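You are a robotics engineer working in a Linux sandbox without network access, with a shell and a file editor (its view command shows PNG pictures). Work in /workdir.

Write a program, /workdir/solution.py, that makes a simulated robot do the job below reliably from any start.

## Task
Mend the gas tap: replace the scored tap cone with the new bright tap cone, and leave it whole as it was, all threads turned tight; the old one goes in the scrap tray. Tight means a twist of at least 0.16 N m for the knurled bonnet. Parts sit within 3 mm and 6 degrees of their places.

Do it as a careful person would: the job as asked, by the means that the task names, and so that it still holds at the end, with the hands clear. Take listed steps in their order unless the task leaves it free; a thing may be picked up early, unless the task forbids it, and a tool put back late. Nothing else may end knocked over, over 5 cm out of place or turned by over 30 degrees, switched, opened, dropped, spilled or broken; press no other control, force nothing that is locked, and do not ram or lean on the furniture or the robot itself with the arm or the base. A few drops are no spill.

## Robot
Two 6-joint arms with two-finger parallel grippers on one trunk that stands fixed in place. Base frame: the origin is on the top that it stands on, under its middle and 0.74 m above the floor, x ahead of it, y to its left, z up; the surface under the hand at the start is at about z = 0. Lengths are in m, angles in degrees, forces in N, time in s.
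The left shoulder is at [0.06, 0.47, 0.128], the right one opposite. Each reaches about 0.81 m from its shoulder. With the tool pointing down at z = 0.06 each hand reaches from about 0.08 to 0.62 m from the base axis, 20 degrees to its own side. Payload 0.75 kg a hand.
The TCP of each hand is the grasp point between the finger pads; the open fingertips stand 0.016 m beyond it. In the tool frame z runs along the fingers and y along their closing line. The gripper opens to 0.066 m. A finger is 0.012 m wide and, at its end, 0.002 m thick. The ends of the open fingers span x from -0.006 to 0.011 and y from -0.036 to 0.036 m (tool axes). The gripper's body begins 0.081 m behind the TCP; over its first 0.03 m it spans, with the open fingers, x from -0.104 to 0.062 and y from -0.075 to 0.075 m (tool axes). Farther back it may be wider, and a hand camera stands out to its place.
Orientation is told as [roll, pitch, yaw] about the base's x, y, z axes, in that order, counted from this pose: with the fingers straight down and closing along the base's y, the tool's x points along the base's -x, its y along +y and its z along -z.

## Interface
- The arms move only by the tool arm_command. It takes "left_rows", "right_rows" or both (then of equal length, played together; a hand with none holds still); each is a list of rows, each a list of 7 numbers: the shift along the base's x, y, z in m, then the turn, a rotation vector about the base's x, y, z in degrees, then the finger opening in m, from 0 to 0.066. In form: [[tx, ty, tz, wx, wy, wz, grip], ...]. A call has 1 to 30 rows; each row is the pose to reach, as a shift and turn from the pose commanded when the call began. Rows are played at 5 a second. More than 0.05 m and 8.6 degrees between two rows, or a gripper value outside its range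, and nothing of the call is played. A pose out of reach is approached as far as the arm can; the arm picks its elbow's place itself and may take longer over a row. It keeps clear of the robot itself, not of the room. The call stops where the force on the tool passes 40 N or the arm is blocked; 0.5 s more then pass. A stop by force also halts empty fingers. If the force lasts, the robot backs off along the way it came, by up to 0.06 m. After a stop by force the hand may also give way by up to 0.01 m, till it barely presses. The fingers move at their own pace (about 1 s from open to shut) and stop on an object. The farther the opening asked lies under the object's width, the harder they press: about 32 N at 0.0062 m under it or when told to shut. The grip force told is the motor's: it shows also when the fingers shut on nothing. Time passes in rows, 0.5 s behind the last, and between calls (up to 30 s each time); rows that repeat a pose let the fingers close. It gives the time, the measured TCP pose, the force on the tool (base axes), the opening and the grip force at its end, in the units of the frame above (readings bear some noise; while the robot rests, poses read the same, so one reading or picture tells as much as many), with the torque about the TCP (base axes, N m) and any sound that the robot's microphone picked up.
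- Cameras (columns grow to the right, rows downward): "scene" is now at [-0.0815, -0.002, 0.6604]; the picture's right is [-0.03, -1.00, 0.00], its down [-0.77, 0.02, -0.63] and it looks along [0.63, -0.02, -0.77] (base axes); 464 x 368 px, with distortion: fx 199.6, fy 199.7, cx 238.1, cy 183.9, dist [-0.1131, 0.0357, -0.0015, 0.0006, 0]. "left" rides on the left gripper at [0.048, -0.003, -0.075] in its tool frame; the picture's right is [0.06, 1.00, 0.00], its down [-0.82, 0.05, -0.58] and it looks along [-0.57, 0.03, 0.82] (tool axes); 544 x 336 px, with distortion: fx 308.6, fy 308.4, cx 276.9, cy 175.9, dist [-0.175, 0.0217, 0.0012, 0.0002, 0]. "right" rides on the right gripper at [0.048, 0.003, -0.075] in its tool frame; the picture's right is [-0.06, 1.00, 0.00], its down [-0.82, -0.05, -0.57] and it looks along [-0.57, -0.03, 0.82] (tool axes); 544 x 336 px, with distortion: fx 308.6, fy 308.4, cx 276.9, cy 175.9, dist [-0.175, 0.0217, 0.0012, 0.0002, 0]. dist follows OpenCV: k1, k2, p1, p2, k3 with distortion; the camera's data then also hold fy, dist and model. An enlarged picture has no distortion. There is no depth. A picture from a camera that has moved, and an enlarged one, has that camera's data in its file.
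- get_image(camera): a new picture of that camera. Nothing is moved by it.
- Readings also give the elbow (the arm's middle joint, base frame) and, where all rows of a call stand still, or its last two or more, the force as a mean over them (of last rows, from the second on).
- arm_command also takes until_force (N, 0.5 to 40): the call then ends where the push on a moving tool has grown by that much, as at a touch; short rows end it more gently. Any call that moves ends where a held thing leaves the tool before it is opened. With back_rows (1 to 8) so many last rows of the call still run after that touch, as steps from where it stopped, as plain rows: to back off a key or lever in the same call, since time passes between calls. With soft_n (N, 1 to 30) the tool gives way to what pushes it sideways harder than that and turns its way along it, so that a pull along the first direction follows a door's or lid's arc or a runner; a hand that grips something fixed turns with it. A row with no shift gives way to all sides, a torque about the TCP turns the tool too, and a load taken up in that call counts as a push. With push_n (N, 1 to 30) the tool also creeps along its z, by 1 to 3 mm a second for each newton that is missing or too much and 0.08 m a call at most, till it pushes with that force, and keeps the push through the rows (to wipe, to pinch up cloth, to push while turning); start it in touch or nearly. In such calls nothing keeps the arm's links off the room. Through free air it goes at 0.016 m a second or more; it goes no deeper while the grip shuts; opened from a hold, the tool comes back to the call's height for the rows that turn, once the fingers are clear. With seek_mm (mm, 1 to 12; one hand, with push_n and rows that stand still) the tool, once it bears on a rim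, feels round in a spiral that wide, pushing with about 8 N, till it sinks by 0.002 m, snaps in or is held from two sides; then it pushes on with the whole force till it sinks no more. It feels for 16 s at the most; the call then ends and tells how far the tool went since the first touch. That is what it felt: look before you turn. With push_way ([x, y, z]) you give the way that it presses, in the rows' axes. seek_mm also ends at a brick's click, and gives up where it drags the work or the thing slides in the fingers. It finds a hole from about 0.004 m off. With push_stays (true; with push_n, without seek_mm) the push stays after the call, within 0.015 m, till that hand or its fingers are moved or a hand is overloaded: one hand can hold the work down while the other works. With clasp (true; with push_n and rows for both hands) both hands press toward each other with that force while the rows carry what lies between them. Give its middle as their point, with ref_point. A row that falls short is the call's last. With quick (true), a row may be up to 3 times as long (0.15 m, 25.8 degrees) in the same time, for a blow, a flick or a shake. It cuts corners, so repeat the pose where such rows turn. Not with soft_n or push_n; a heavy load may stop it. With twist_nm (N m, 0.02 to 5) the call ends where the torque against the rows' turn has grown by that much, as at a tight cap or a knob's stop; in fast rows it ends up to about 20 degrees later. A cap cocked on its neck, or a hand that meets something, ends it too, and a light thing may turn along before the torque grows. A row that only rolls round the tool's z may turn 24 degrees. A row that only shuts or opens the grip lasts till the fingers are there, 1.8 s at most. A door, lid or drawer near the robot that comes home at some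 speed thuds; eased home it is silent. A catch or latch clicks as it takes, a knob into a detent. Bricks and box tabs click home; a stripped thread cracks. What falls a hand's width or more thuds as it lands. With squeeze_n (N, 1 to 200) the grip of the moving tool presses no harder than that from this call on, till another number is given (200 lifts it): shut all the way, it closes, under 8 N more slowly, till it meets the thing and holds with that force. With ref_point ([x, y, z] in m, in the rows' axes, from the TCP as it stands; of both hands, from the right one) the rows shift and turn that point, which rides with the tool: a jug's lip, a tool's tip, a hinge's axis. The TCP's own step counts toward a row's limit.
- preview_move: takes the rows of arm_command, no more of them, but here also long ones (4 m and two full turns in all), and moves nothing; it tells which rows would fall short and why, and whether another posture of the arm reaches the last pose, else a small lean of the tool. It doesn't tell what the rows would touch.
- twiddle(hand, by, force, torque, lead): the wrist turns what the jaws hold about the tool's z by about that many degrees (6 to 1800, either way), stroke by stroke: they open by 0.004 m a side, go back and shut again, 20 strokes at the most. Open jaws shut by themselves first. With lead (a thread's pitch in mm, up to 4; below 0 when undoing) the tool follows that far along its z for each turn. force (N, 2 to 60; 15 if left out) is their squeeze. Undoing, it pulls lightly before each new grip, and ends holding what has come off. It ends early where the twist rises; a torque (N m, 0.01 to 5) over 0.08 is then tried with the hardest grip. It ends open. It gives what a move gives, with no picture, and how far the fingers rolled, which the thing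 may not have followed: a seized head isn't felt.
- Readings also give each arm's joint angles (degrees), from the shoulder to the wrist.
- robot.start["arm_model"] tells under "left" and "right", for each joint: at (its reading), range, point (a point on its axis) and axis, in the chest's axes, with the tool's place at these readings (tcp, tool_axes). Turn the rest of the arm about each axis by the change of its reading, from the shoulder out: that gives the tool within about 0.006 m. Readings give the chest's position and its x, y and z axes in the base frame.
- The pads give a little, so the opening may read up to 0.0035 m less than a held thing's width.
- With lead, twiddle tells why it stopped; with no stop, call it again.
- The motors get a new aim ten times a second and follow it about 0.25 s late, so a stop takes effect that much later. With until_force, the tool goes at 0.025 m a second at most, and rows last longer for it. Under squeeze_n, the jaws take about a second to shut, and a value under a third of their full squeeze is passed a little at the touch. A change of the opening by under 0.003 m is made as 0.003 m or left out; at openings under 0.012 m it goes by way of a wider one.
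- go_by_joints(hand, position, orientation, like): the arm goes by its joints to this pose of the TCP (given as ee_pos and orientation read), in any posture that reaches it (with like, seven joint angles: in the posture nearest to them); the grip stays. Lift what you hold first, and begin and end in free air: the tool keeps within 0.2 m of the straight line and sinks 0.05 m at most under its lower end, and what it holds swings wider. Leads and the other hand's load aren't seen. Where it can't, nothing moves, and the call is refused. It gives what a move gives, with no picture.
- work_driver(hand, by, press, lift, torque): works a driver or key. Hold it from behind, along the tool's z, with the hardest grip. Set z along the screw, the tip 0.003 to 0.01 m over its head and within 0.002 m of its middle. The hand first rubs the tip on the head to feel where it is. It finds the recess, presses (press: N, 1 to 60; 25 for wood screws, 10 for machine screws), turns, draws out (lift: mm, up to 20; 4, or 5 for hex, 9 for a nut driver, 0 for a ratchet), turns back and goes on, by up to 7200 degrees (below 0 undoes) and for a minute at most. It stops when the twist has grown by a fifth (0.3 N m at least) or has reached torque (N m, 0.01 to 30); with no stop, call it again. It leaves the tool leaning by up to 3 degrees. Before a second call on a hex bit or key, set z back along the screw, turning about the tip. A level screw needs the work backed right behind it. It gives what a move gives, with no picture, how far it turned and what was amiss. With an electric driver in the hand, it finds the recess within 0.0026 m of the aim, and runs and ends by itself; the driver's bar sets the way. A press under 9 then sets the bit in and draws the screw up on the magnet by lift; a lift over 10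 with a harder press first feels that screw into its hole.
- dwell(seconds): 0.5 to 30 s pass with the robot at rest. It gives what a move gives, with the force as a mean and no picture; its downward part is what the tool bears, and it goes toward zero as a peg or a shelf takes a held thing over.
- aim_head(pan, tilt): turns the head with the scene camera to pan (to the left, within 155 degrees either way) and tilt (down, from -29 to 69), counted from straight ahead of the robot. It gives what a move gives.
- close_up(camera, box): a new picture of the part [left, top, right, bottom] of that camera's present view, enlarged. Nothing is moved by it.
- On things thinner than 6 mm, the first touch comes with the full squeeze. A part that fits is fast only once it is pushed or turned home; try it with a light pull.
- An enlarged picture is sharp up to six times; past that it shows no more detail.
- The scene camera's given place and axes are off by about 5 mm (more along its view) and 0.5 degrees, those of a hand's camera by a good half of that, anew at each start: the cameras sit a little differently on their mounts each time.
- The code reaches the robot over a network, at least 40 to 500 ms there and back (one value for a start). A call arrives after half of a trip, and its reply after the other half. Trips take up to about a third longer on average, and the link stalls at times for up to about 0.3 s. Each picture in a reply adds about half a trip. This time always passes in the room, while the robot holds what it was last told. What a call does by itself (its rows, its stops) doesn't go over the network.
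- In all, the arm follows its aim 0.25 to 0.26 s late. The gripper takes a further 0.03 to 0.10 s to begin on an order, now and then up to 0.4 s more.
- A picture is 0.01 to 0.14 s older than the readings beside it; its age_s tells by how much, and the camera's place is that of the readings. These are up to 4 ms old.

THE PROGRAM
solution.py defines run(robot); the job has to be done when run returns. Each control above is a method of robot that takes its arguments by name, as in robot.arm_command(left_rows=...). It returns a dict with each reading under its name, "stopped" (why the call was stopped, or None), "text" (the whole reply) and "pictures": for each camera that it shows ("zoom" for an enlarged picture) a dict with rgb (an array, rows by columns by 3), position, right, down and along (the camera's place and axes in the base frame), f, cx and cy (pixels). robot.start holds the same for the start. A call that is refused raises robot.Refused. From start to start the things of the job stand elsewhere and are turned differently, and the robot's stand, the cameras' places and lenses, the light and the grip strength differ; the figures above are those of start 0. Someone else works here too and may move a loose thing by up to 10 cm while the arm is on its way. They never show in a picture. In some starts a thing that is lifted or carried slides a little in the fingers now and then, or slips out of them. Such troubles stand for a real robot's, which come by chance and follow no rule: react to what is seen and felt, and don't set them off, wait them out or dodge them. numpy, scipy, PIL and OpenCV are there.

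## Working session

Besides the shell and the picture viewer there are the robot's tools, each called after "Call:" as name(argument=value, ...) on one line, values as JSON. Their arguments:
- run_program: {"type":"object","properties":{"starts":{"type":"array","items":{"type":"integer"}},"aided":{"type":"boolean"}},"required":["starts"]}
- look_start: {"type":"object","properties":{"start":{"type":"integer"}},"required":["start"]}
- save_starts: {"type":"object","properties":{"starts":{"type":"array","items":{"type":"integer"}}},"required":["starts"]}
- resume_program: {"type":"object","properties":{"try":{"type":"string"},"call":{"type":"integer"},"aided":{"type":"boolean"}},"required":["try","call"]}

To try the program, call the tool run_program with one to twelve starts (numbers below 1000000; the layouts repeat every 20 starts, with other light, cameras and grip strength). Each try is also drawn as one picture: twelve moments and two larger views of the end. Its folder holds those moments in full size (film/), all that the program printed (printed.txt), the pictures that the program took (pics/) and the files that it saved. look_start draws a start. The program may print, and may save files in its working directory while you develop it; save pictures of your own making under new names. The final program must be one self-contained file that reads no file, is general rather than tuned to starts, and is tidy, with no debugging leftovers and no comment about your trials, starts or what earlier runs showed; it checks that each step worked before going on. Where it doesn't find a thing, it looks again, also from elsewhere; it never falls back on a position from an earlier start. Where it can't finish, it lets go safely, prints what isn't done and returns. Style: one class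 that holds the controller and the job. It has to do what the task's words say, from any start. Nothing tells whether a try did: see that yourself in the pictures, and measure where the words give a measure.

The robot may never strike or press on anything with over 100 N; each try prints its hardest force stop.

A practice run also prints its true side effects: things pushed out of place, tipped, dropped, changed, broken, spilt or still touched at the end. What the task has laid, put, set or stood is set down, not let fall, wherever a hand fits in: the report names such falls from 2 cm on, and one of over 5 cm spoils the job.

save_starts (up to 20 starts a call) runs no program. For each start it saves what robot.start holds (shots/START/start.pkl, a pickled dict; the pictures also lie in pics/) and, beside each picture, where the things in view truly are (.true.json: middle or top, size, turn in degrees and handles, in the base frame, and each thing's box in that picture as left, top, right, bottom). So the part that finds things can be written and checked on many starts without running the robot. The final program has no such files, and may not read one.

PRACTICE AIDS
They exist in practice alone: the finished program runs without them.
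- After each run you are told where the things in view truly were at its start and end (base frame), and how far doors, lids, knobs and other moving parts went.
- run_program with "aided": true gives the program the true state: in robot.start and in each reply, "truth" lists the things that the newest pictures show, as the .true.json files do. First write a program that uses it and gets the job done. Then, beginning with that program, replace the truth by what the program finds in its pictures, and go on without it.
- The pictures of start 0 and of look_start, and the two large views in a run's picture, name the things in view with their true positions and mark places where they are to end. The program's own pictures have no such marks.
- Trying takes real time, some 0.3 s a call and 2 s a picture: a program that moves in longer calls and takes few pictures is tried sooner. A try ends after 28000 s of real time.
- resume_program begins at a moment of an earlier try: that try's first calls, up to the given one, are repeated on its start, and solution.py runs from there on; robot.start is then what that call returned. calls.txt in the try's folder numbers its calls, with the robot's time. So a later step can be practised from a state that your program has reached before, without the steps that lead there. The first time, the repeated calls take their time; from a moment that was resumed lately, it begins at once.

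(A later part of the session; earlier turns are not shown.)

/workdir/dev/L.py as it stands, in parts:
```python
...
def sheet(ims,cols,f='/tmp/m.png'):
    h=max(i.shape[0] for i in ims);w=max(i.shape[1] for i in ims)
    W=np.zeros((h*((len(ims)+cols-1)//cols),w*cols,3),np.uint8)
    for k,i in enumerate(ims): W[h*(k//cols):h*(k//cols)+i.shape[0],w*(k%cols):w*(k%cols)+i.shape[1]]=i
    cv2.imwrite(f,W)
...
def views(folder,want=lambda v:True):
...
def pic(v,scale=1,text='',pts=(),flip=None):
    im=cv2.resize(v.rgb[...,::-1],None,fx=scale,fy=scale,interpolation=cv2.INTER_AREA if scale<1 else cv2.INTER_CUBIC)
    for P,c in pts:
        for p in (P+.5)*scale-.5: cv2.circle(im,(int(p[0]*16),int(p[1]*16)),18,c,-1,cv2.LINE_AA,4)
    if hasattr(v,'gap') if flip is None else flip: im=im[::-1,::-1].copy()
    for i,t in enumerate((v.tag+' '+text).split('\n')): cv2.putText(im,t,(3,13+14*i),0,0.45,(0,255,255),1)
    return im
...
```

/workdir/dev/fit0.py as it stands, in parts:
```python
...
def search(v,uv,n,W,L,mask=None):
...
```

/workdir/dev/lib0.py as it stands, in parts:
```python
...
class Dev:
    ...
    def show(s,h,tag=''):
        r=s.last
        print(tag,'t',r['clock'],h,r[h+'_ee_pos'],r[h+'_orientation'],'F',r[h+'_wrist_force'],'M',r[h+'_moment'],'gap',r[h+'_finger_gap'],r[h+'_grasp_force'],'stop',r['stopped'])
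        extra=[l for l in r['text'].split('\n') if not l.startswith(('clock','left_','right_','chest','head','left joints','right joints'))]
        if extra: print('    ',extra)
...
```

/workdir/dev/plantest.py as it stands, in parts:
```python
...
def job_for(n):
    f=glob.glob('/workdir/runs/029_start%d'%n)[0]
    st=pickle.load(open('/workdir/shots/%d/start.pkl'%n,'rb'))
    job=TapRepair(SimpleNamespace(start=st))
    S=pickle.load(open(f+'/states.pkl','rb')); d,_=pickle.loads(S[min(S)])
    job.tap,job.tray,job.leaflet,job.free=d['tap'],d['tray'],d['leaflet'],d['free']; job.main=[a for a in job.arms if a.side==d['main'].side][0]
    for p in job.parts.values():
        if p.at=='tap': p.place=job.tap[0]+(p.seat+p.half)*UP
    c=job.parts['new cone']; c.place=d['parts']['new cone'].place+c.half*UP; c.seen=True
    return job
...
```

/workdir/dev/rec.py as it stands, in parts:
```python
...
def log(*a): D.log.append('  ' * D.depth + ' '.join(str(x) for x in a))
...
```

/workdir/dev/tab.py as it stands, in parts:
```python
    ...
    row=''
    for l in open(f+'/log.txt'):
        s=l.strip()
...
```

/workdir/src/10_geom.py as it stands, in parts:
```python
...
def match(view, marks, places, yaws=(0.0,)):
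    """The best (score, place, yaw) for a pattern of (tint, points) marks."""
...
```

```bash
cd /workdir && cat > dev/seg.sh <<'EOF'
#!/bin/bash
# seg.sh RUN FROM TO [egrep -v pattern]
python3 - "$@" <<'PY'
import re,sys
run,a,b=sys.argv[1],int(sys.argv[2]),int(sys.argv[3]); skip=sys.argv[4] if len(sys.argv)>4 else 'likeness|fit_part'
n=0
for l in open('/workdir/runs/'+run+'/log.txt'):
    m=re.match(r'\s*\w+\[(\d+)\]',l)
    if m: n=int(m[1])
    if a<=n<=b and not re.search(skip,l): print(re.sub(r'^( +)',lambda m:' '*(len(m[1])//2),l.rstrip())[:170])
PY
EOF
chmod +x dev/seg.sh; dev/seg.sh 033_start5 148 190; dev/seg.sh 033_start5 290 301; dev/seg.sh 033_start5 440 535
```

```text
  check_hold[149] l -> True | truth-est (1.6,-1.6,0.9) tilt 0/0 yaw 106.0/-0
 put[150] l table 0 -> None
  DROP bonnet from (254.0,71.2,165.2)
  carry[153] l goal c0.0 (100.0,200.0,0.0) yaw-82 lean-0 table -> False | tcp (99.9,198.0,91.8) tilt 0.6 F [0, 0, 3] Mz -0.02 gap 0.0
   check_hold[154] l -> False | truth-est (180.2,-150.2,73.1) tilt 0/1 yaw 106.0/-20
  lose[154] l -> False
 find[156] bonnet -> None | truth-est (2.1,0.2,-0.5) tilt 90/90 yaw 40.0/-50
  .spot_part []
  .spot_part [(191.0,165.0,0.0) (122.0,114.0,0.0)]
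  .identify fit 0.64/42 score 0.60 (189.6,175.2,20.0) s90 y-57
  .identify fit 0.43/45 score 0.02 (111.8,118.9,20.0) s90 y112
  .spot_part [(191.0,177.0,0.0) (215.0,166.5,0.0) (218.0,216.0,0.0) (242.0,225.0,0.0)]
  .identify fit 0.69/45 score 0.64 (189.8,174.9,20.0) s90 y-54
  .identify fit 0.58/52 score 0.41 (202.6,177.6,20.0) s90 y109
  .identify fit 0.44/43 score 0.09 (214.2,205.2,19.4) s180 y-31
  .identify fit 0.54/67 score 0.11 (239.1,214.9,19.5) s0 y82
  .spot_part []
  .spot_part [(337.0,61.0,0.0)]
  .identify fit 0.40/43 score 0.08 (349.7,72.2,20.0) s90 y-20
  .spot_part []
  go_and_look[163] (189.8,174.9,20.0) -> l
  sight[164] l bonnet (189.8,174.9,20.0) 0.329 -> True | truth-est (2.1,0.2,-0.5) tilt 90/90 yaw 40.0/-50
   .identify fit 0.79/130 score 0.79 (195.1,181.2,19.5) s90 y-50
 plan[165] bonnet table -> hold left c4.6 yaw40 lean0>0 open66 table s90
 take[165] bonnet hold left c4.6 yaw40 lean0>0 open66 table s90 -> False
  approach[165] bonnet hold left c4.6 yaw40 lean0>0 open66 table s90 -> False
   sight[166] l bonnet (195.1,181.2,19.5) 0.3 -> True | truth-est (2.9,-0.3,0.3) tilt 90/90 yaw 40.0/-50
    .identify fit 0.84/77 score 0.69 (194.2,181.7,18.7) s90 y130
 plan[167] bonnet table -> hold left c4.5 yaw40 lean0>0 open66 table s90
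 take[167] bonnet hold left c4.5 yaw40 lean0>0 open66 table s90 -> False
  approach[167] bonnet hold left c4.5 yaw40 lean0>0 open66 table s90 -> True
   sight[168] l bonnet (194.2,181.7,18.7) 0.3 -> True | truth-est (3.0,-0.1,0.1) tilt 90/90 yaw 40.0/-49
    .identify fit 0.83/76 score 0.68 (194.1,181.5,18.9) s90 y131
   measure[170] l bonnet -> True | truth-est (2.7,-1.4,0.4) tilt 90/90 yaw 40.0/-50
   slide[171] l (194.4,182.8,26.6) -> None | tcp (194.4,183.0,27.1) tilt 0.1 F [0, 0, 3] Mz 0.01 gap 65.9
   settle[179] l (194.4,182.8,26.6) -> None | tcp (194.3,183.8,27.0) tilt 0.3 F [0, -2, -1] Mz 0.00 gap 65.9
   measure[180] l bonnet -> True | truth-est (2.8,-1.8,0.1) tilt 90/90 yaw 40.0/-49
  shut_on[181] l bonnet -> False | tcp (194.2,184.1,27.2) tilt 0.3 F [-1, 0, 0] Mz 0.00 gap 33.5
  give_up[182] bonnet hold left c4.5 yaw40 lean0>0 open66 table s90 -> False
   slide[183] l (194.0,184.0,62.3) -> None | tcp (194.1,182.7,61.1) tilt 0.0 F [0, 0, -5] Mz 0.05 gap 65.9
 find[188] bonnet -> None | truth-est (1.8,1.2,-0.1) tilt 90/90 yaw 40.0/-49
  .spot_part []
  .spot_part [(188.0,165.0,0.0) (122.0,114.0,0.0)]
  .identify fit 0.62/42 score 0.55 (181.5,177.6,20.0) s90 y-58
  .identify fit 0.37/44 score 0.03 (109.5,122.0,19.9) s90 y102
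  .spot_part [(185.0,180.0,0.0) (200.0,159.0,0.0) (218.0,216.0,0.0)]
  .identify fit 0.77/62 score 0.72 (186.4,180.3,19.9) s90 y129
  .identify fit 0.53/73 score 0.35 (187.8,172.9,20.0) s90 y28
  .identify fit 0.52/50 score 0.11 (214.3,205.2,19.4) s180 y49
  .spot_part []
  .spot_part [(339.0,61.0,0.0)]
  .identify fit 0.38/42 score 0.07 (350.2,65.7,20.0) s90 y-45
  .spot_part []
  go_and_look[290] (179.3,191.1,19.9) -> l
  sight[291] l bonnet (179.3,191.1,19.9) 0.3 -> True | truth-est (2.1,1.1,-0.2) tilt 90/90 yaw 41.0/-49
   .identify fit 0.77/127 score 0.77 (182.1,196.3,19.2) s90 y-49
 plan[292] bonnet table -> hold left c3.9 yaw-49 lean0>-0 open66 table s90
 take[292] bonnet hold left c3.9 yaw-49 lean0>-0 open66 table s90 -> False
  approach[292] bonnet hold left c3.9 yaw-49 lean0>-0 open66 table s90 -> False
   sight[293] l bonnet (182.1,196.3,19.2) 0.3 -> True | truth-est (2.2,1.0,-0.2) tilt 90/90 yaw 41.0/-48
    .identify fit 0.82/135 score 0.84 (181.9,196.4,19.2) s90 y-48
   measure[295] l bonnet -> True | truth-est (2.0,0.0,0.3) tilt 90/90 yaw 41.0/-49
   slide[296] l (182.1,197.4,26.7) -> blocked | tcp (183.4,198.0,38.1) tilt 0.0 F [-1, 0, 18] Mz 0.10 gap 65.9
   give_up[301] bonnet hold left c3.9 yaw-49 lean0>-0 open66 table s90 -> False
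   press[443] l 2 -> None | tcp (98.4,200.9,29.7) tilt 0.1 F [-1, 0, 2] Mz -0.01 gap 38.1
  let_go[445] l table -> None | tcp (98.2,200.7,29.6) tilt 0.1 F [1, -3, 0] Mz 0.03 gap 60.2
  slide[447] l (98.2,200.7,64.6) -> None | tcp (97.9,200.1,63.9) tilt 0.1 F [-1, 1, -3] Mz 0.03 gap 60.2
  measure[452] l bonnet -> True | truth-est (-4.0,-0.4,-0.9) tilt 90/90 yaw 98.0/116
 plan[453] bonnet table -> hold left c4.1 yaw7 lean-40>50 open66 table s0
 take[453] bonnet hold left c4.1 yaw7 lean-40>50 open66 table s0 -> True
  approach[453] bonnet hold left c4.1 yaw7 lean-40>50 open66 table s0 -> True
   sight[454] l bonnet (100.2,201.8,19.9) 0.3 -> True | truth-est (3.4,1.4,0.6) tilt 90/90 yaw 98.0/8
    .identify fit 0.77/127 score 0.97 (92.7,200.0,18.4) s90 y8
   measure[456] l bonnet -> True | truth-est (2.8,0.5,1.2) tilt 90/90 yaw 98.0/9
   slide[457] l (98.4,201.7,23.9) -> None | tcp (98.7,201.9,24.4) tilt 0.3 F [0, 0, 3] Mz -0.10 gap 65.9
   settle[465] l (98.4,201.7,23.9) -> None | tcp (98.5,201.9,23.8) tilt 0.1 F [-1, 0, 0] Mz -0.04 gap 65.9
   measure[466] l bonnet -> True | truth-est (2.9,0.3,1.4) tilt 90/90 yaw 98.0/8
  shut_on[467] l bonnet -> True | tcp (98.5,201.8,23.8) tilt 0.2 F [2, 0, 0] Mz -0.08 gap 38.1
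  slide[468] l (98.5,201.8,35.8) -> None | tcp (98.4,200.8,35.8) tilt 0.1 F [-1, 0, -6] Mz 0.11 gap 38.1
  check_hold[472] l -> True | truth-est (2.5,-0.7,2.5) tilt 90/90 yaw 96.0/-18
 put[473] l table 0 -> None
  carry[473] l goal c2.7 (100.0,200.0,0.0) yaw-97 lean50 table -> True | tcp (101.3,207.0,85.4) tilt 0.5 F [0, -1, 2] Mz -0.18 gap 38.1
   check_hold[475] l -> True | truth-est (1.6,-0.3,0.6) tilt 1/0 yaw -83.0/-98
  is_clear[476] l (100.0,200.0,0.0) table -> True
  lower[477] l goal c2.7 (100.0,200.0,0.0) yaw-97 lean50 -> True | tcp (99.8,203.1,23.2) tilt 0.1 F [0, -2, 2] Mz -0.05 gap 38.1
   slide[477] l (100.6,206.3,27.5) -> None | tcp (101.0,205.2,26.6) tilt 0.4 F [-2, 4, 2] Mz 0.02 gap 38.1
   press[488] l 2 -> None | tcp (99.8,203.1,23.2) tilt 0.1 F [0, -2, 2] Mz -0.05 gap 38.1
  let_go[490] l table -> None | tcp (98.7,201.2,24.7) tilt 0.7 F [-2, 1, 2] Mz 0.00 gap 60.2
  slide[492] l (98.7,201.2,42.7) -> None | tcp (98.8,199.1,42.1) tilt 0.7 F [3, 1, -6] Mz -0.04 gap 60.2
  measure[494] l bonnet -> True | truth-est (1.3,-0.9,0.6) tilt 0/0 yaw -83.0/-97
bring[495] spindle table -> None t=814
 plan[495] spindle table -> hold left c0.0 yaw-62 lean0>0 open36 table s0
 take[495] spindle hold left c0.0 yaw-62 lean0>0 open36 table s0 -> True
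  approach[495] spindle hold left c0.0 yaw-62 lean0>0 open36 table s0 -> True
   measure[496] l spindle -> True | truth-est (7.3,-2.2,0.6) tilt 18/0 yaw -91.0/-0
   slide[497] l (279.7,46.9,120.4) -> None | tcp (279.3,45.4,120.6) tilt 0.2 F [-5, 4, 6] Mz 0.00 gap 37.0
   settle[515] l (279.7,46.9,120.4) -> None | tcp (280.2,46.3,120.8) tilt 0.3 F [-2, 4, -1] Mz -0.02 gap 34.8
    !! call 515 t 759.2 stopped in row 1 (left hand): the held thing left the tool; the commanded pose is now the measured one
    !! call 520 t 764.8  thud, thud
   measure[523] l spindle -> True | truth-est (0.2,-1.1,0.3) tilt 0/0 yaw -106.0/-0
   settle[524] l (278.9,49.7,119.7) -> None | tcp (278.5,49.7,118.6) tilt 0.1 F [3, -6, 1] Mz -0.02 gap 34.8
  shut_on[528] l spindle -> True | tcp (278.8,49.4,118.7) tilt 0.2 F [3, -5, 1] Mz -0.01 gap 6.5
  slide[529] l (278.8,49.4,136.0) -> None | tcp (278.6,49.5,135.6) tilt 0.1 F [1, -2, -4] Mz -0.02 gap 6.5
  check_hold[534] l -> True | truth-est (0.5,-1.4,0.7) tilt 0/0 yaw -106.0/0
 put[535] l table 0 -> None
  carry[535] l goal c0.4 (180.0,-60.0,0.0) yaw-77 lean-1 table -> True | tcp (180.4,-60.3,102.7) tilt 0.2 F [3, -11, 2] Mz -0.02 gap 6.5
```

```bash
cd /workdir && cat > dev/show.py <<'EOF'
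import sys; sys.path.insert(0,'/workdir/dev')
from L import *
# show.py RUN:call,call ... [w=320] [cols=5]
o=dict(a.split('=') for a in sys.argv[1:] if '=' in a); ims=[]
for a in sys.argv[1:]:
    if '=' in a: continue
    f,c=a.split(':'); R=[tuple(map(int,(x+'-'+x).split('-')[:2])) for x in c.split(',')]
    for v in views('/workdir/runs/'+f,lambda v:any(x<=v.call<=y for x,y in R)):
        ims.append(pic(v,int(o.get('w',320))/v.size[0],text=v.stack[-1]))
sheet(ims,int(o.get('cols',5)))
EOF
python3 dev/show.py 033_start5:140-153,163-182,293-296,478-530
```

```text
(no output)
```

View /tmp/m.png

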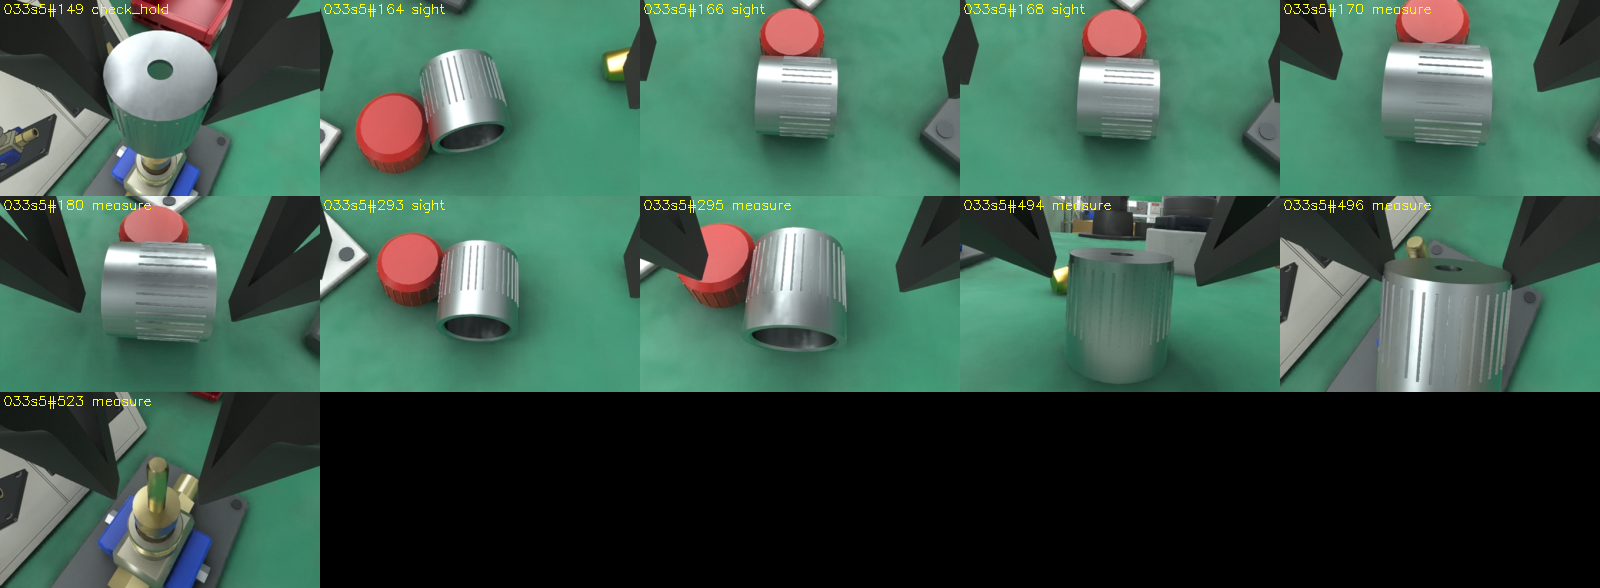

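```bash
cd /workdir && dev/seg.sh 033_start16 323 366 'likeness|fit_part|slide|settle'| head -48; dev/seg.sh 033_start17 202 222 | head -36; dev/seg.sh 033_start18 243 254 x; dev/seg.sh 033_start18 564 570 fit_part; dev/seg.sh 033_start7 70 83 x
```

```text
  go_and_look[323] (328.4,-138.1,8.4) -> r
  sight[324] r spring (328.4,-138.1,8.4) 0.404 -> True | truth-est (1.0,-0.1,-0.5) tilt 90/90 yaw -177.0/94
   .identify fit 0.72/28 score 0.49 (330.5,-137.4,8.5) s90 y94
 plan[325] spring table -> hold right c3.1 yaw94 lean0>-0 open45 table s90
 take[325] spring hold right c3.1 yaw94 lean0>-0 open45 table s90 -> False
  approach[325] spring hold right c3.1 yaw94 lean0>-0 open45 table s90 -> False
   sight[326] r spring (330.5,-137.4,8.5) 0.3 -> True | truth-est (1.3,-0.3,-0.4) tilt 90/90 yaw -177.0/-165
    .identify fit 0.62/15 score 0.44 (330.3,-137.2,8.4) s90 y-164
 plan[327] spring table -> hold right c6.8 yaw106 lean0>0 open40 table s90
 take[327] spring hold right c6.8 yaw106 lean0>0 open40 table s90 -> False
  approach[327] spring hold right c6.8 yaw106 lean0>0 open40 table s90 -> True
   sight[328] r spring (330.3,-137.2,8.4) 0.3 -> True | truth-est (1.2,-0.1,-0.4) tilt 90/90 yaw -177.0/22
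    .identify fit 0.58/15 score 0.37 (330.3,-137.4,8.4) s90 y-158
   measure[330] r spring -> True | truth-est (1.5,-0.8,-0.3) tilt 90/90 yaw -177.0/23
   measure[341] r spring -> True | truth-est (1.8,-0.4,-0.1) tilt 90/90 yaw -177.0/-151
  shut_on[342] r spring -> False | tcp (329.4,-134.5,18.6) tilt 0.1 F [-2, -3, 0] Mz 0.02 gap 15.6
  give_up[343] spring hold right c6.8 yaw106 lean0>0 open40 table s90 -> False
 find[350] spring ...
  .spot_part [(332.0,-135.0,0.0)]
  .identify fit 0.91/31 score 0.62 (331.6,-136.2,8.4) s90 y7
  .spot_part [(332.0,-138.0,0.0) (206.0,-75.0,0.0)]
  .identify fit 0.86/31 score 0.58 (331.0,-136.5,8.5) s90 y-176
  .identify fit 1.00/8 score 0.18 (198.4,-67.6,8.4) s90 y110
  .spot_part []
  .spot_part [(330.0,-138.0,0.0)]
  .identify fit 0.89/32 score 0.59 (330.7,-136.5,8.4) s90 y3
  .spot_part [(330.0,-138.0,0.0) (444.0,-55.5,0.0)]
  .identify fit 0.92/33 score 0.62 (330.7,-136.4,8.4) s90 y4
  .identify fit 0.51/18 score 0.07 (447.2,-59.2,8.4) s90 y-33
  .spot_part []
  go_and_look[357] (330.7,-136.4,8.4) -> r
  sight[358] r spring (330.7,-136.4,8.4) 0.342 -> False | truth-est (2.8,0.6,-0.1) tilt 90/90 yaw -157.0/-151
   .identify fit 0.63/27 score 0.34 (329.6,-137.8,8.2) s90 y107
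  scan[359] r spring (330.7,-136.4,8.4) -> False | truth-est (2.8,0.6,-0.1) tilt 90/90 yaw -157.0/-151
   .spot_part [(330.7,-136.4,0.0) (375.7,-112.4,0.0) (285.7,-112.4,0.0) (459.7,-250.4,0.0)]
   sight[360] r spring (330.7,-136.4,0.0) 0.65 -> False | truth-est (2.8,0.6,-0.1) tilt 90/90 yaw -157.0/-151
    .identify fit 0.65/20 score 0.37 (328.6,-134.9,8.5) s90 y171
   sight[361] r spring (375.7,-112.4,0.0) 0.65 -> False | truth-est (2.8,0.6,-0.1) tilt 90/90 yaw -157.0/-151
    .identify fit 0.41/14 score 0.31 (364.1,-112.8,16.4) s90 y-179
   sight[362] r spring (285.7,-112.4,0.0) 0.65 -> False | truth-est (2.8,0.6,-0.1) tilt 90/90 yaw -157.0/-151
    .identify fit 0.60/15 score 0.55 (285.8,-113.2,16.4) s90 y0
  go_and_look[363] (330.0,-160.0,0.0) -> r
  sight[364] r spring (330.0,-160.0,0.0) 0.65 -> False | truth-est (2.8,0.6,-0.1) tilt 90/90 yaw -157.0/-151
   .identify fit 0.50/15 score 0.10 (332.6,-149.1,8.5) s90 y-60
  scan[365] r spring (330.0,-160.0,0.0) -> False | truth-est (2.8,0.6,-0.1) tilt 90/90 yaw -157.0/-151
   .spot_part [(465.0,-274.0,0.0) (330.0,-139.0,0.0) (367.5,-115.0,0.0) (306.3,-104.8,0.0)]
   sight[366] r spring (330.0,-139.0,0.0) 0.65 -> False | truth-est (2.8,0.6,-0.1) tilt 90/90 yaw -157.0/-151
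    .identify fit 0.73/22 score 0.43 (329.6,-138.5,8.4) s90 y-58
   check_hold[202] l -> False | truth-est (123.6,-149.3,38.9) tilt 0/0 yaw -90.0/-4
  lose[202] l -> False
 find[204] spindle ...
  .spot_part []
  .spot_part [(284.0,157.5,0.0) (257.0,163.5,0.0) (257.0,135.0,0.0) (290.0,126.0,0.0)]
  .identify fit 0.58/69 score 0.37 (282.5,165.2,16.4) s102 y80
  .identify fit 0.63/64 score 0.15 (268.2,165.7,8.4) s102 y-142
  .identify fit 0.45/50 score 0.08 (270.5,147.6,8.6) s102 y-126
  .identify fit 0.52/46 score 0.26 (289.7,138.1,16.5) s102 y-74
  .spot_part [(302.0,183.0,0.0) (329.0,186.0,0.0) (275.0,183.0,0.0) (275.0,150.0,0.0)]
  .identify fit 0.64/72 score 0.38 (293.8,180.7,8.4) s102 y14
  .identify fit 0.54/57 score 0.45 (331.5,185.8,8.4) s102 y10
  .identify fit 0.58/68 score 0.30 (287.7,179.7,8.5) s102 y15
  .identify fit 0.50/65 score 0.32 (283.8,160.9,16.4) s102 y101
  .spot_part []
  .spot_part [(432.0,117.0,0.0) (285.0,157.5,0.0) (405.0,105.0,0.0) (318.0,162.0,0.0)]
  .identify fit 0.49/52 score 0.15 (439.9,115.7,8.5) s102 y97
  .identify fit 0.53/60 score 0.28 (284.1,164.3,16.5) s102 y72
  .identify fit 0.33/29 score 0.05 (410.5,115.3,8.4) s102 y-156
  .identify fit 0.44/31 score 0.13 (307.2,175.1,31.0) s0 y-121
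  .spot_part [(285.0,180.0,0.0) (309.0,195.0,0.0) (339.0,189.0,0.0) (297.0,141.0,0.0)]
  .identify fit 0.55/56 score 0.34 (296.6,182.3,8.4) s102 y-179
  .identify fit 0.57/60 score 0.32 (297.3,182.2,8.4) s102 y10
  .identify fit 0.58/68 score 0.48 (331.1,185.5,8.4) s102 y10
  .identify fit 0.60/78 score 0.33 (286.9,150.7,16.4) s102 y-53
  go_and_look[211] (331.1,185.5,8.4) -> l
  sight[212] l spindle (331.1,185.5,8.4) 0.41 -> False | truth-est (84.6,-78.3,-69.1) tilt 77/0 yaw -139.0/-4
   .identify fit 0.42/38 score 0.23 (324.4,188.8,8.5) s102 y-154
  scan[213] l spindle (331.1,185.5,8.4) -> False | truth-est (84.6,-78.3,-69.1) tilt 77/0 yaw -139.0/-4
   .spot_part [(325.1,188.5,0.0) (431.6,185.5,0.0) (298.1,281.5,0.0) (292.1,179.5,0.0)]
   sight[214] l spindle (325.1,188.5,0.0) 0.65 -> False | truth-est (84.6,-78.3,-69.1) tilt 77/0 yaw -139.0/-4
    .identify fit 0.46/57 score 0.23 (327.3,185.5,8.4) s102 y-8
   sight[215] l spindle (431.6,185.5,0.0) 0.65 -> False | truth-est (84.6,-78.3,-69.1) tilt 77/0 yaw -139.0/-4
    .identify fit 0.25/28 score 0.10 (437.9,177.1,8.6) s102 y-12
   sight[216] l spindle (298.1,281.5,0.0) 0.65 -> False | truth-est (84.6,-78.3,-69.1) tilt 77/0 yaw -139.0/-4
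    .identify fit 0.40/46 score 0.20 (306.8,284.1,8.7) s102 y85
   measure[243] l spring -> True | truth-est (0.0,0.0,1.0) tilt 0/0 yaw -90.0/0
    .fit_part fit 0.50/30 (377.8,55.8,75.7) s0 y92
    likeness[244] v spring fit 0.50/30 (377.8,55.8,75.7) s0 y92 -> 0.5
   slide[244] l (379.3,54.7,89.0) -> None | tcp (378.8,55.5,87.3) tilt 0.1 F [2, -3, 3] Mz 0.02 gap 44.5
   settle[251] l (379.3,54.7,89.0) -> None | tcp (379.3,54.9,86.0) tilt 0.3 F [1, -3, 1] Mz -0.01 gap 44.5
   measure[252] l spring -> True | truth-est (0.0,0.0,1.0) tilt 0/0 yaw -90.0/0
    .fit_part fit 0.45/24 (378.0,55.7,75.6) s0 y-140
    likeness[253] v spring fit 0.45/24 (378.0,55.7,75.6) s0 y-140 -> 0.449
  shut_on[253] l spring -> False | tcp (379.0,55.0,85.1) tilt 0.3 F [-4, 6, 0] Mz -0.01 gap 20.3
  give_up[254] spring hold left c0.0 yaw-52 lean0>0 open45 table s0 -> False
 find[564] spindle -> None | truth-est (-124.5,43.7,-96.6) tilt 102/3 yaw -92.0/10
  find_on_tap[564] spindle -> True | truth-est (-124.5,43.7,-96.6) tilt 102/3 yaw -92.0/10
   likeness[566] v spindle fit 0.40/43 (376.6,56.6,105.6) s3 y162 -> 0.398
   likeness[566] v spindle fit 0.37/40 (375.4,56.4,111.2) s5 y117 -> 0.37
   likeness[566] v spindle fit 0.32/34 (375.6,56.9,115.6) s5 y160 -> 0.321
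   likeness[566] v spindle fit 0.23/25 (376.1,55.8,119.9) s2 y-102 -> 0.231
   likeness[566] v spindle fit 0.19/20 (376.2,55.1,125.9) s2 y-116 -> 0.185
   likeness[566] v spindle fit 0.29/31 (377.0,56.3,131.3) s5 y-51 -> 0.287
   likeness[566] v spindle fit 0.21/22 (377.0,56.2,136.0) s2 y129 -> 0.206
   likeness[566] v spindle fit 0.23/25 (376.3,56.5,140.7) s3 y-160 -> 0.231
   likeness[566] v spindle fit 0.40/43 (376.6,56.6,105.6) s3 y162 -> 0.398
 plan[566] spindle tap -> hold left c0.0 yaw-53 lean0>-2 open36 tap s0
 take[566] spindle hold left c0.0 yaw-53 lean0>-2 open36 tap s0 -> False
  approach[566] spindle hold left c0.0 yaw-53 lean0>-2 open36 tap s0 -> True
   measure[567] l spindle -> True | truth-est (-124.5,43.1,-96.7) tilt 102/3 yaw -92.0/10
    likeness[568] v spindle fit 0.29/31 (376.6,57.2,105.7) s3 y162 -> 0.292
   slide[568] l (377.5,55.7,119.7) -> None | tcp (378.1,55.7,119.0) tilt 0.1 F [2, -3, 4] Mz 0.00 gap 35.9
   press[72] l 2 -> None | tcp (168.8,129.4,19.6) tilt 0.4 F [0, 0, 8] Mz 0.03 gap 34.2
  let_go[74] l table -> None | tcp (168.8,129.2,19.6) tilt 0.3 F [1, -3, -1] Mz -0.03 gap 56.3
  slide[76] l (168.8,129.2,54.6) -> None | tcp (168.8,128.6,55.0) tilt 0.2 F [0, -1, -4] Mz 0.04 gap 56.3
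  measure[82] l knob -> False | truth-est (-3.3,0.2,0.0) tilt 0/0 yaw -107.0/-17
   .fit_part fit 0.18/15 (169.2,129.9,10.7) s0 y-39
   likeness[83] v knob fit 0.18/15 (169.2,129.9,10.7) s0 y-39 -> 0.179
 find[83] knob -> None | truth-est (-0.5,0.3,0.4) tilt 0/0 yaw -107.0/0
  .spot_part []
  .spot_part [(167.0,129.0,0.0)]
  .identify fit 0.95/69 score 0.92 (167.5,129.9,11.0) s0 y-60
  .spot_part [(162.5,135.0,0.0)]
  .identify fit 1.00/73 score 0.97 (167.6,129.9,11.0) s0 y-55
  .spot_part []
  .spot_part []
  .spot_part []
```

```bash
cd /workdir && python3 dev/show.py 033_start16:326-342,353,358-359,365 033_start17:208,212-213,220 033_start18:60-75,243-253,483-486,564-566 033_start19:571-573,448-452 033_start7:78-82
```

```text
(no output)
```

View /tmp/m.png

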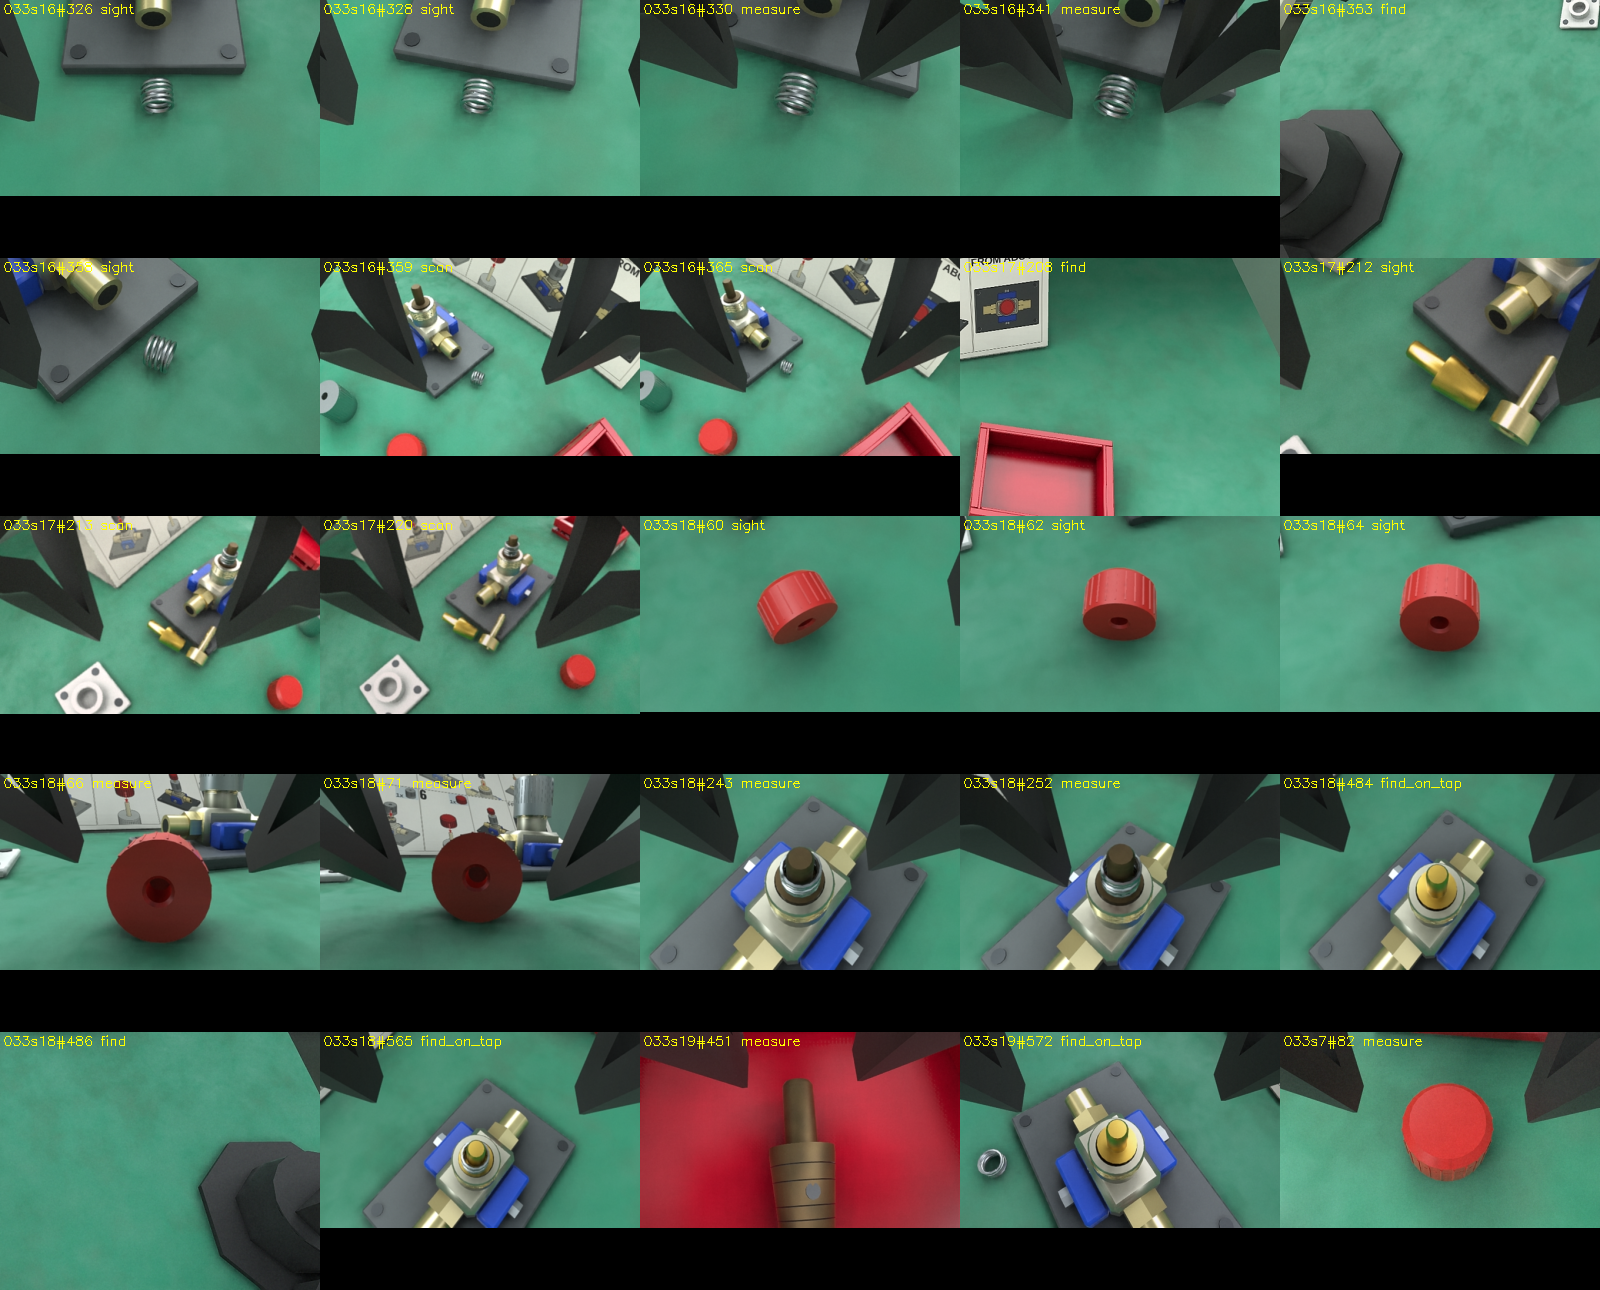

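```bash
cd /workdir && grep -l "left the tool" runs/0{2,3}*/log.txt; n=$(grep -n "left the tool\|lose\[" runs/031_start13/log.txt | head -1 | cut -d: -f1); sed -n "$((n-8)),$((n+22))p" runs/031_start13/log.txt | grep -v likeness | cut -c1-200; grep -h -B4 -A3 "left the tool" runs/029_start*/log.txt | cut -c1-200 | head -40; grep -h "check_hold" runs/03[123]*/log.txt | grep True | sed 's/.*truth-est//' | awk -F'[(,)]' '{if ($4>3.5||$4<-3.5||$2>4||$2<-4||$3>4||$3<-4) print}' | head -30
```

```text
runs/029_start13/log.txt
runs/031_start13/log.txt
runs/033_start5/log.txt
        .fit_part fit 0.56/58 (385.1,-100.8,67.8) s0 y60
      slide[273] r (386.5,-99.3,92.8) -> None | tcp (385.4,-99.6,92.6) tilt 0.2 F [-2, 0, 2] Mz -0.03 gap 39.6
      settle[278] r (386.5,-99.3,92.8) -> None | tcp (385.9,-99.3,92.3) tilt 0.2 F [-2, 0, 0] Mz 0.00 gap 39.6
      measure[280] r old cone -> True | truth-est (2.4,1.7,-0.9) tilt 0/0 yaw -87.0/-0
        .fit_part fit 0.56/59 (384.5,-101.5,68.9) s0 y69
    shut_on[281] r old cone -> True | tcp (386.2,-99.6,93.3) tilt 0.3 F [-5, -4, 1] Mz 0.01 gap 9.8
    slide[282] r (386.2,-99.6,123.4) -> stopped in row 1 (right hand): the held thing left the tool; the commanded pose is now the measured one | tcp (386.2,-99.9,115.2) tilt 0.1 F [-1, -1, 1] Mz 0.02
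      !! call 288 t 362.6 stopped in row 1 (right hand): the held thing left the tool; the commanded pose is now the measured one 
    lose[290] r -> False
  find[292] old cone -> None | truth-est (1.9,0.7,-3.0) tilt 0/1 yaw -92.0/-0
    find_on_tap[292] old cone -> True | truth-est (1.9,0.7,-3.0) tilt 0/1 yaw -92.0/-0
      .fit_part fit 0.72/76 (384.9,-101.5,71.0) s1 y-80
      .fit_part fit 0.70/73 (384.8,-101.5,71.3) s1 y-80
      .fit_part fit 0.71/75 (384.7,-101.7,72.5) s1 y-100
      .fit_part fit 0.43/45 (383.6,-102.8,82.6) s6 y36
      .fit_part fit 0.34/36 (383.4,-103.0,88.8) s8 y41
      .fit_part fit 0.37/38 (383.8,-100.2,93.0) s4 y-51
      .fit_part fit 0.26/27 (385.3,-100.0,98.3) s6 y-24
      .fit_part fit 0.25/26 (385.2,-99.6,103.2) s1 y-119
  find_tray[294]  -> None
    slide[444] r (171.1,-152.5,39.1) -> None | tcp (171.2,-152.5,38.1) tilt 0.1 F [0, 1, -7] Mz -0.02 gap 38.6
    check_hold[447] r -> True | truth-est (2.8,-2.6,1.4) tilt 0 yaw -10.0
  roll[448] r 0 -> None | tcp (171.5,-151.9,39.1) tilt 0.3 F [0, 2, -5] Mz -0.01 gap 38.6
  carry[449] r (386.9,-99.8,60.0) 0.847 -> False | tcp (171.2,-150.9,169.3) tilt 0.3 F [0, -1, 2] Mz 0.02 gap 0.0
    !! call 449 t 544.2 stopped in row 8 (right hand): the held thing left the tool; the commanded pose is now the measured one 
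  lost[451] r bonnet -> False
    search[453] bonnet -> True | truth-est (4.1,0.4,-0.5) tilt 180 yaw 129.0
      .spot_part [[0.68 (88.8,-120.2,0.0)] [0.106 (198.4,-254.0,0.0)] [0.0932 (24.0,-33.4,0.0)] [0.0902 (105.8,-131.5,-0.0)]]
 (4.8,-2.0,-0.1) tilt 1/0 yaw 140.0/47
 (0.2,0.2,6.1) tilt 1/0 yaw -81.0/0
 (2.4,3.1,4.2) tilt 0/0 yaw -112.0/-31
 (5.4,0.2,-1.7) tilt 0/0 yaw -103.0/-11
 (3.5,3.3,3.8) tilt 0/0 yaw -112.0/-0
 (1.1,0.6,4.2) tilt 1/1 yaw -65.0/31
 (4.9,-2.4,0.6) tilt 0/0 yaw 140.0/0
 (5.4,0.4,-3.4) tilt 1/1 yaw -103.0/-14
 (1.9,-4.5,1.1) tilt 0/0 yaw 123.0/0
 (4.1,0.5,-1.8) tilt 1/1 yaw -112.0/-22
 (-0.8,0.7,6.5) tilt 0/0 yaw -82.0/0
 (-0.4,-0.8,6.5) tilt 0/0 yaw -65.0/18
 (4.4,-0.0,1.4) tilt 90/87 yaw 66.0/155
 (1.5,1.2,4.4) tilt 3/0 yaw -109.0/0
 (2.5,3.2,-7.2) tilt 0/2 yaw -85.0/-1
 (1.3,-3.0,3.7) tilt 0/0 yaw -80.0/0
 (-0.4,0.4,5.0) tilt 0/0 yaw -97.0/0
 (2.0,0.8,3.6) tilt 1/0 yaw -83.0/14
 (4.2,-0.2,1.6) tilt 82/90 yaw 14.0/114
 (5.0,-1.0,2.6) tilt 83/83 yaw -26.0/-164
```

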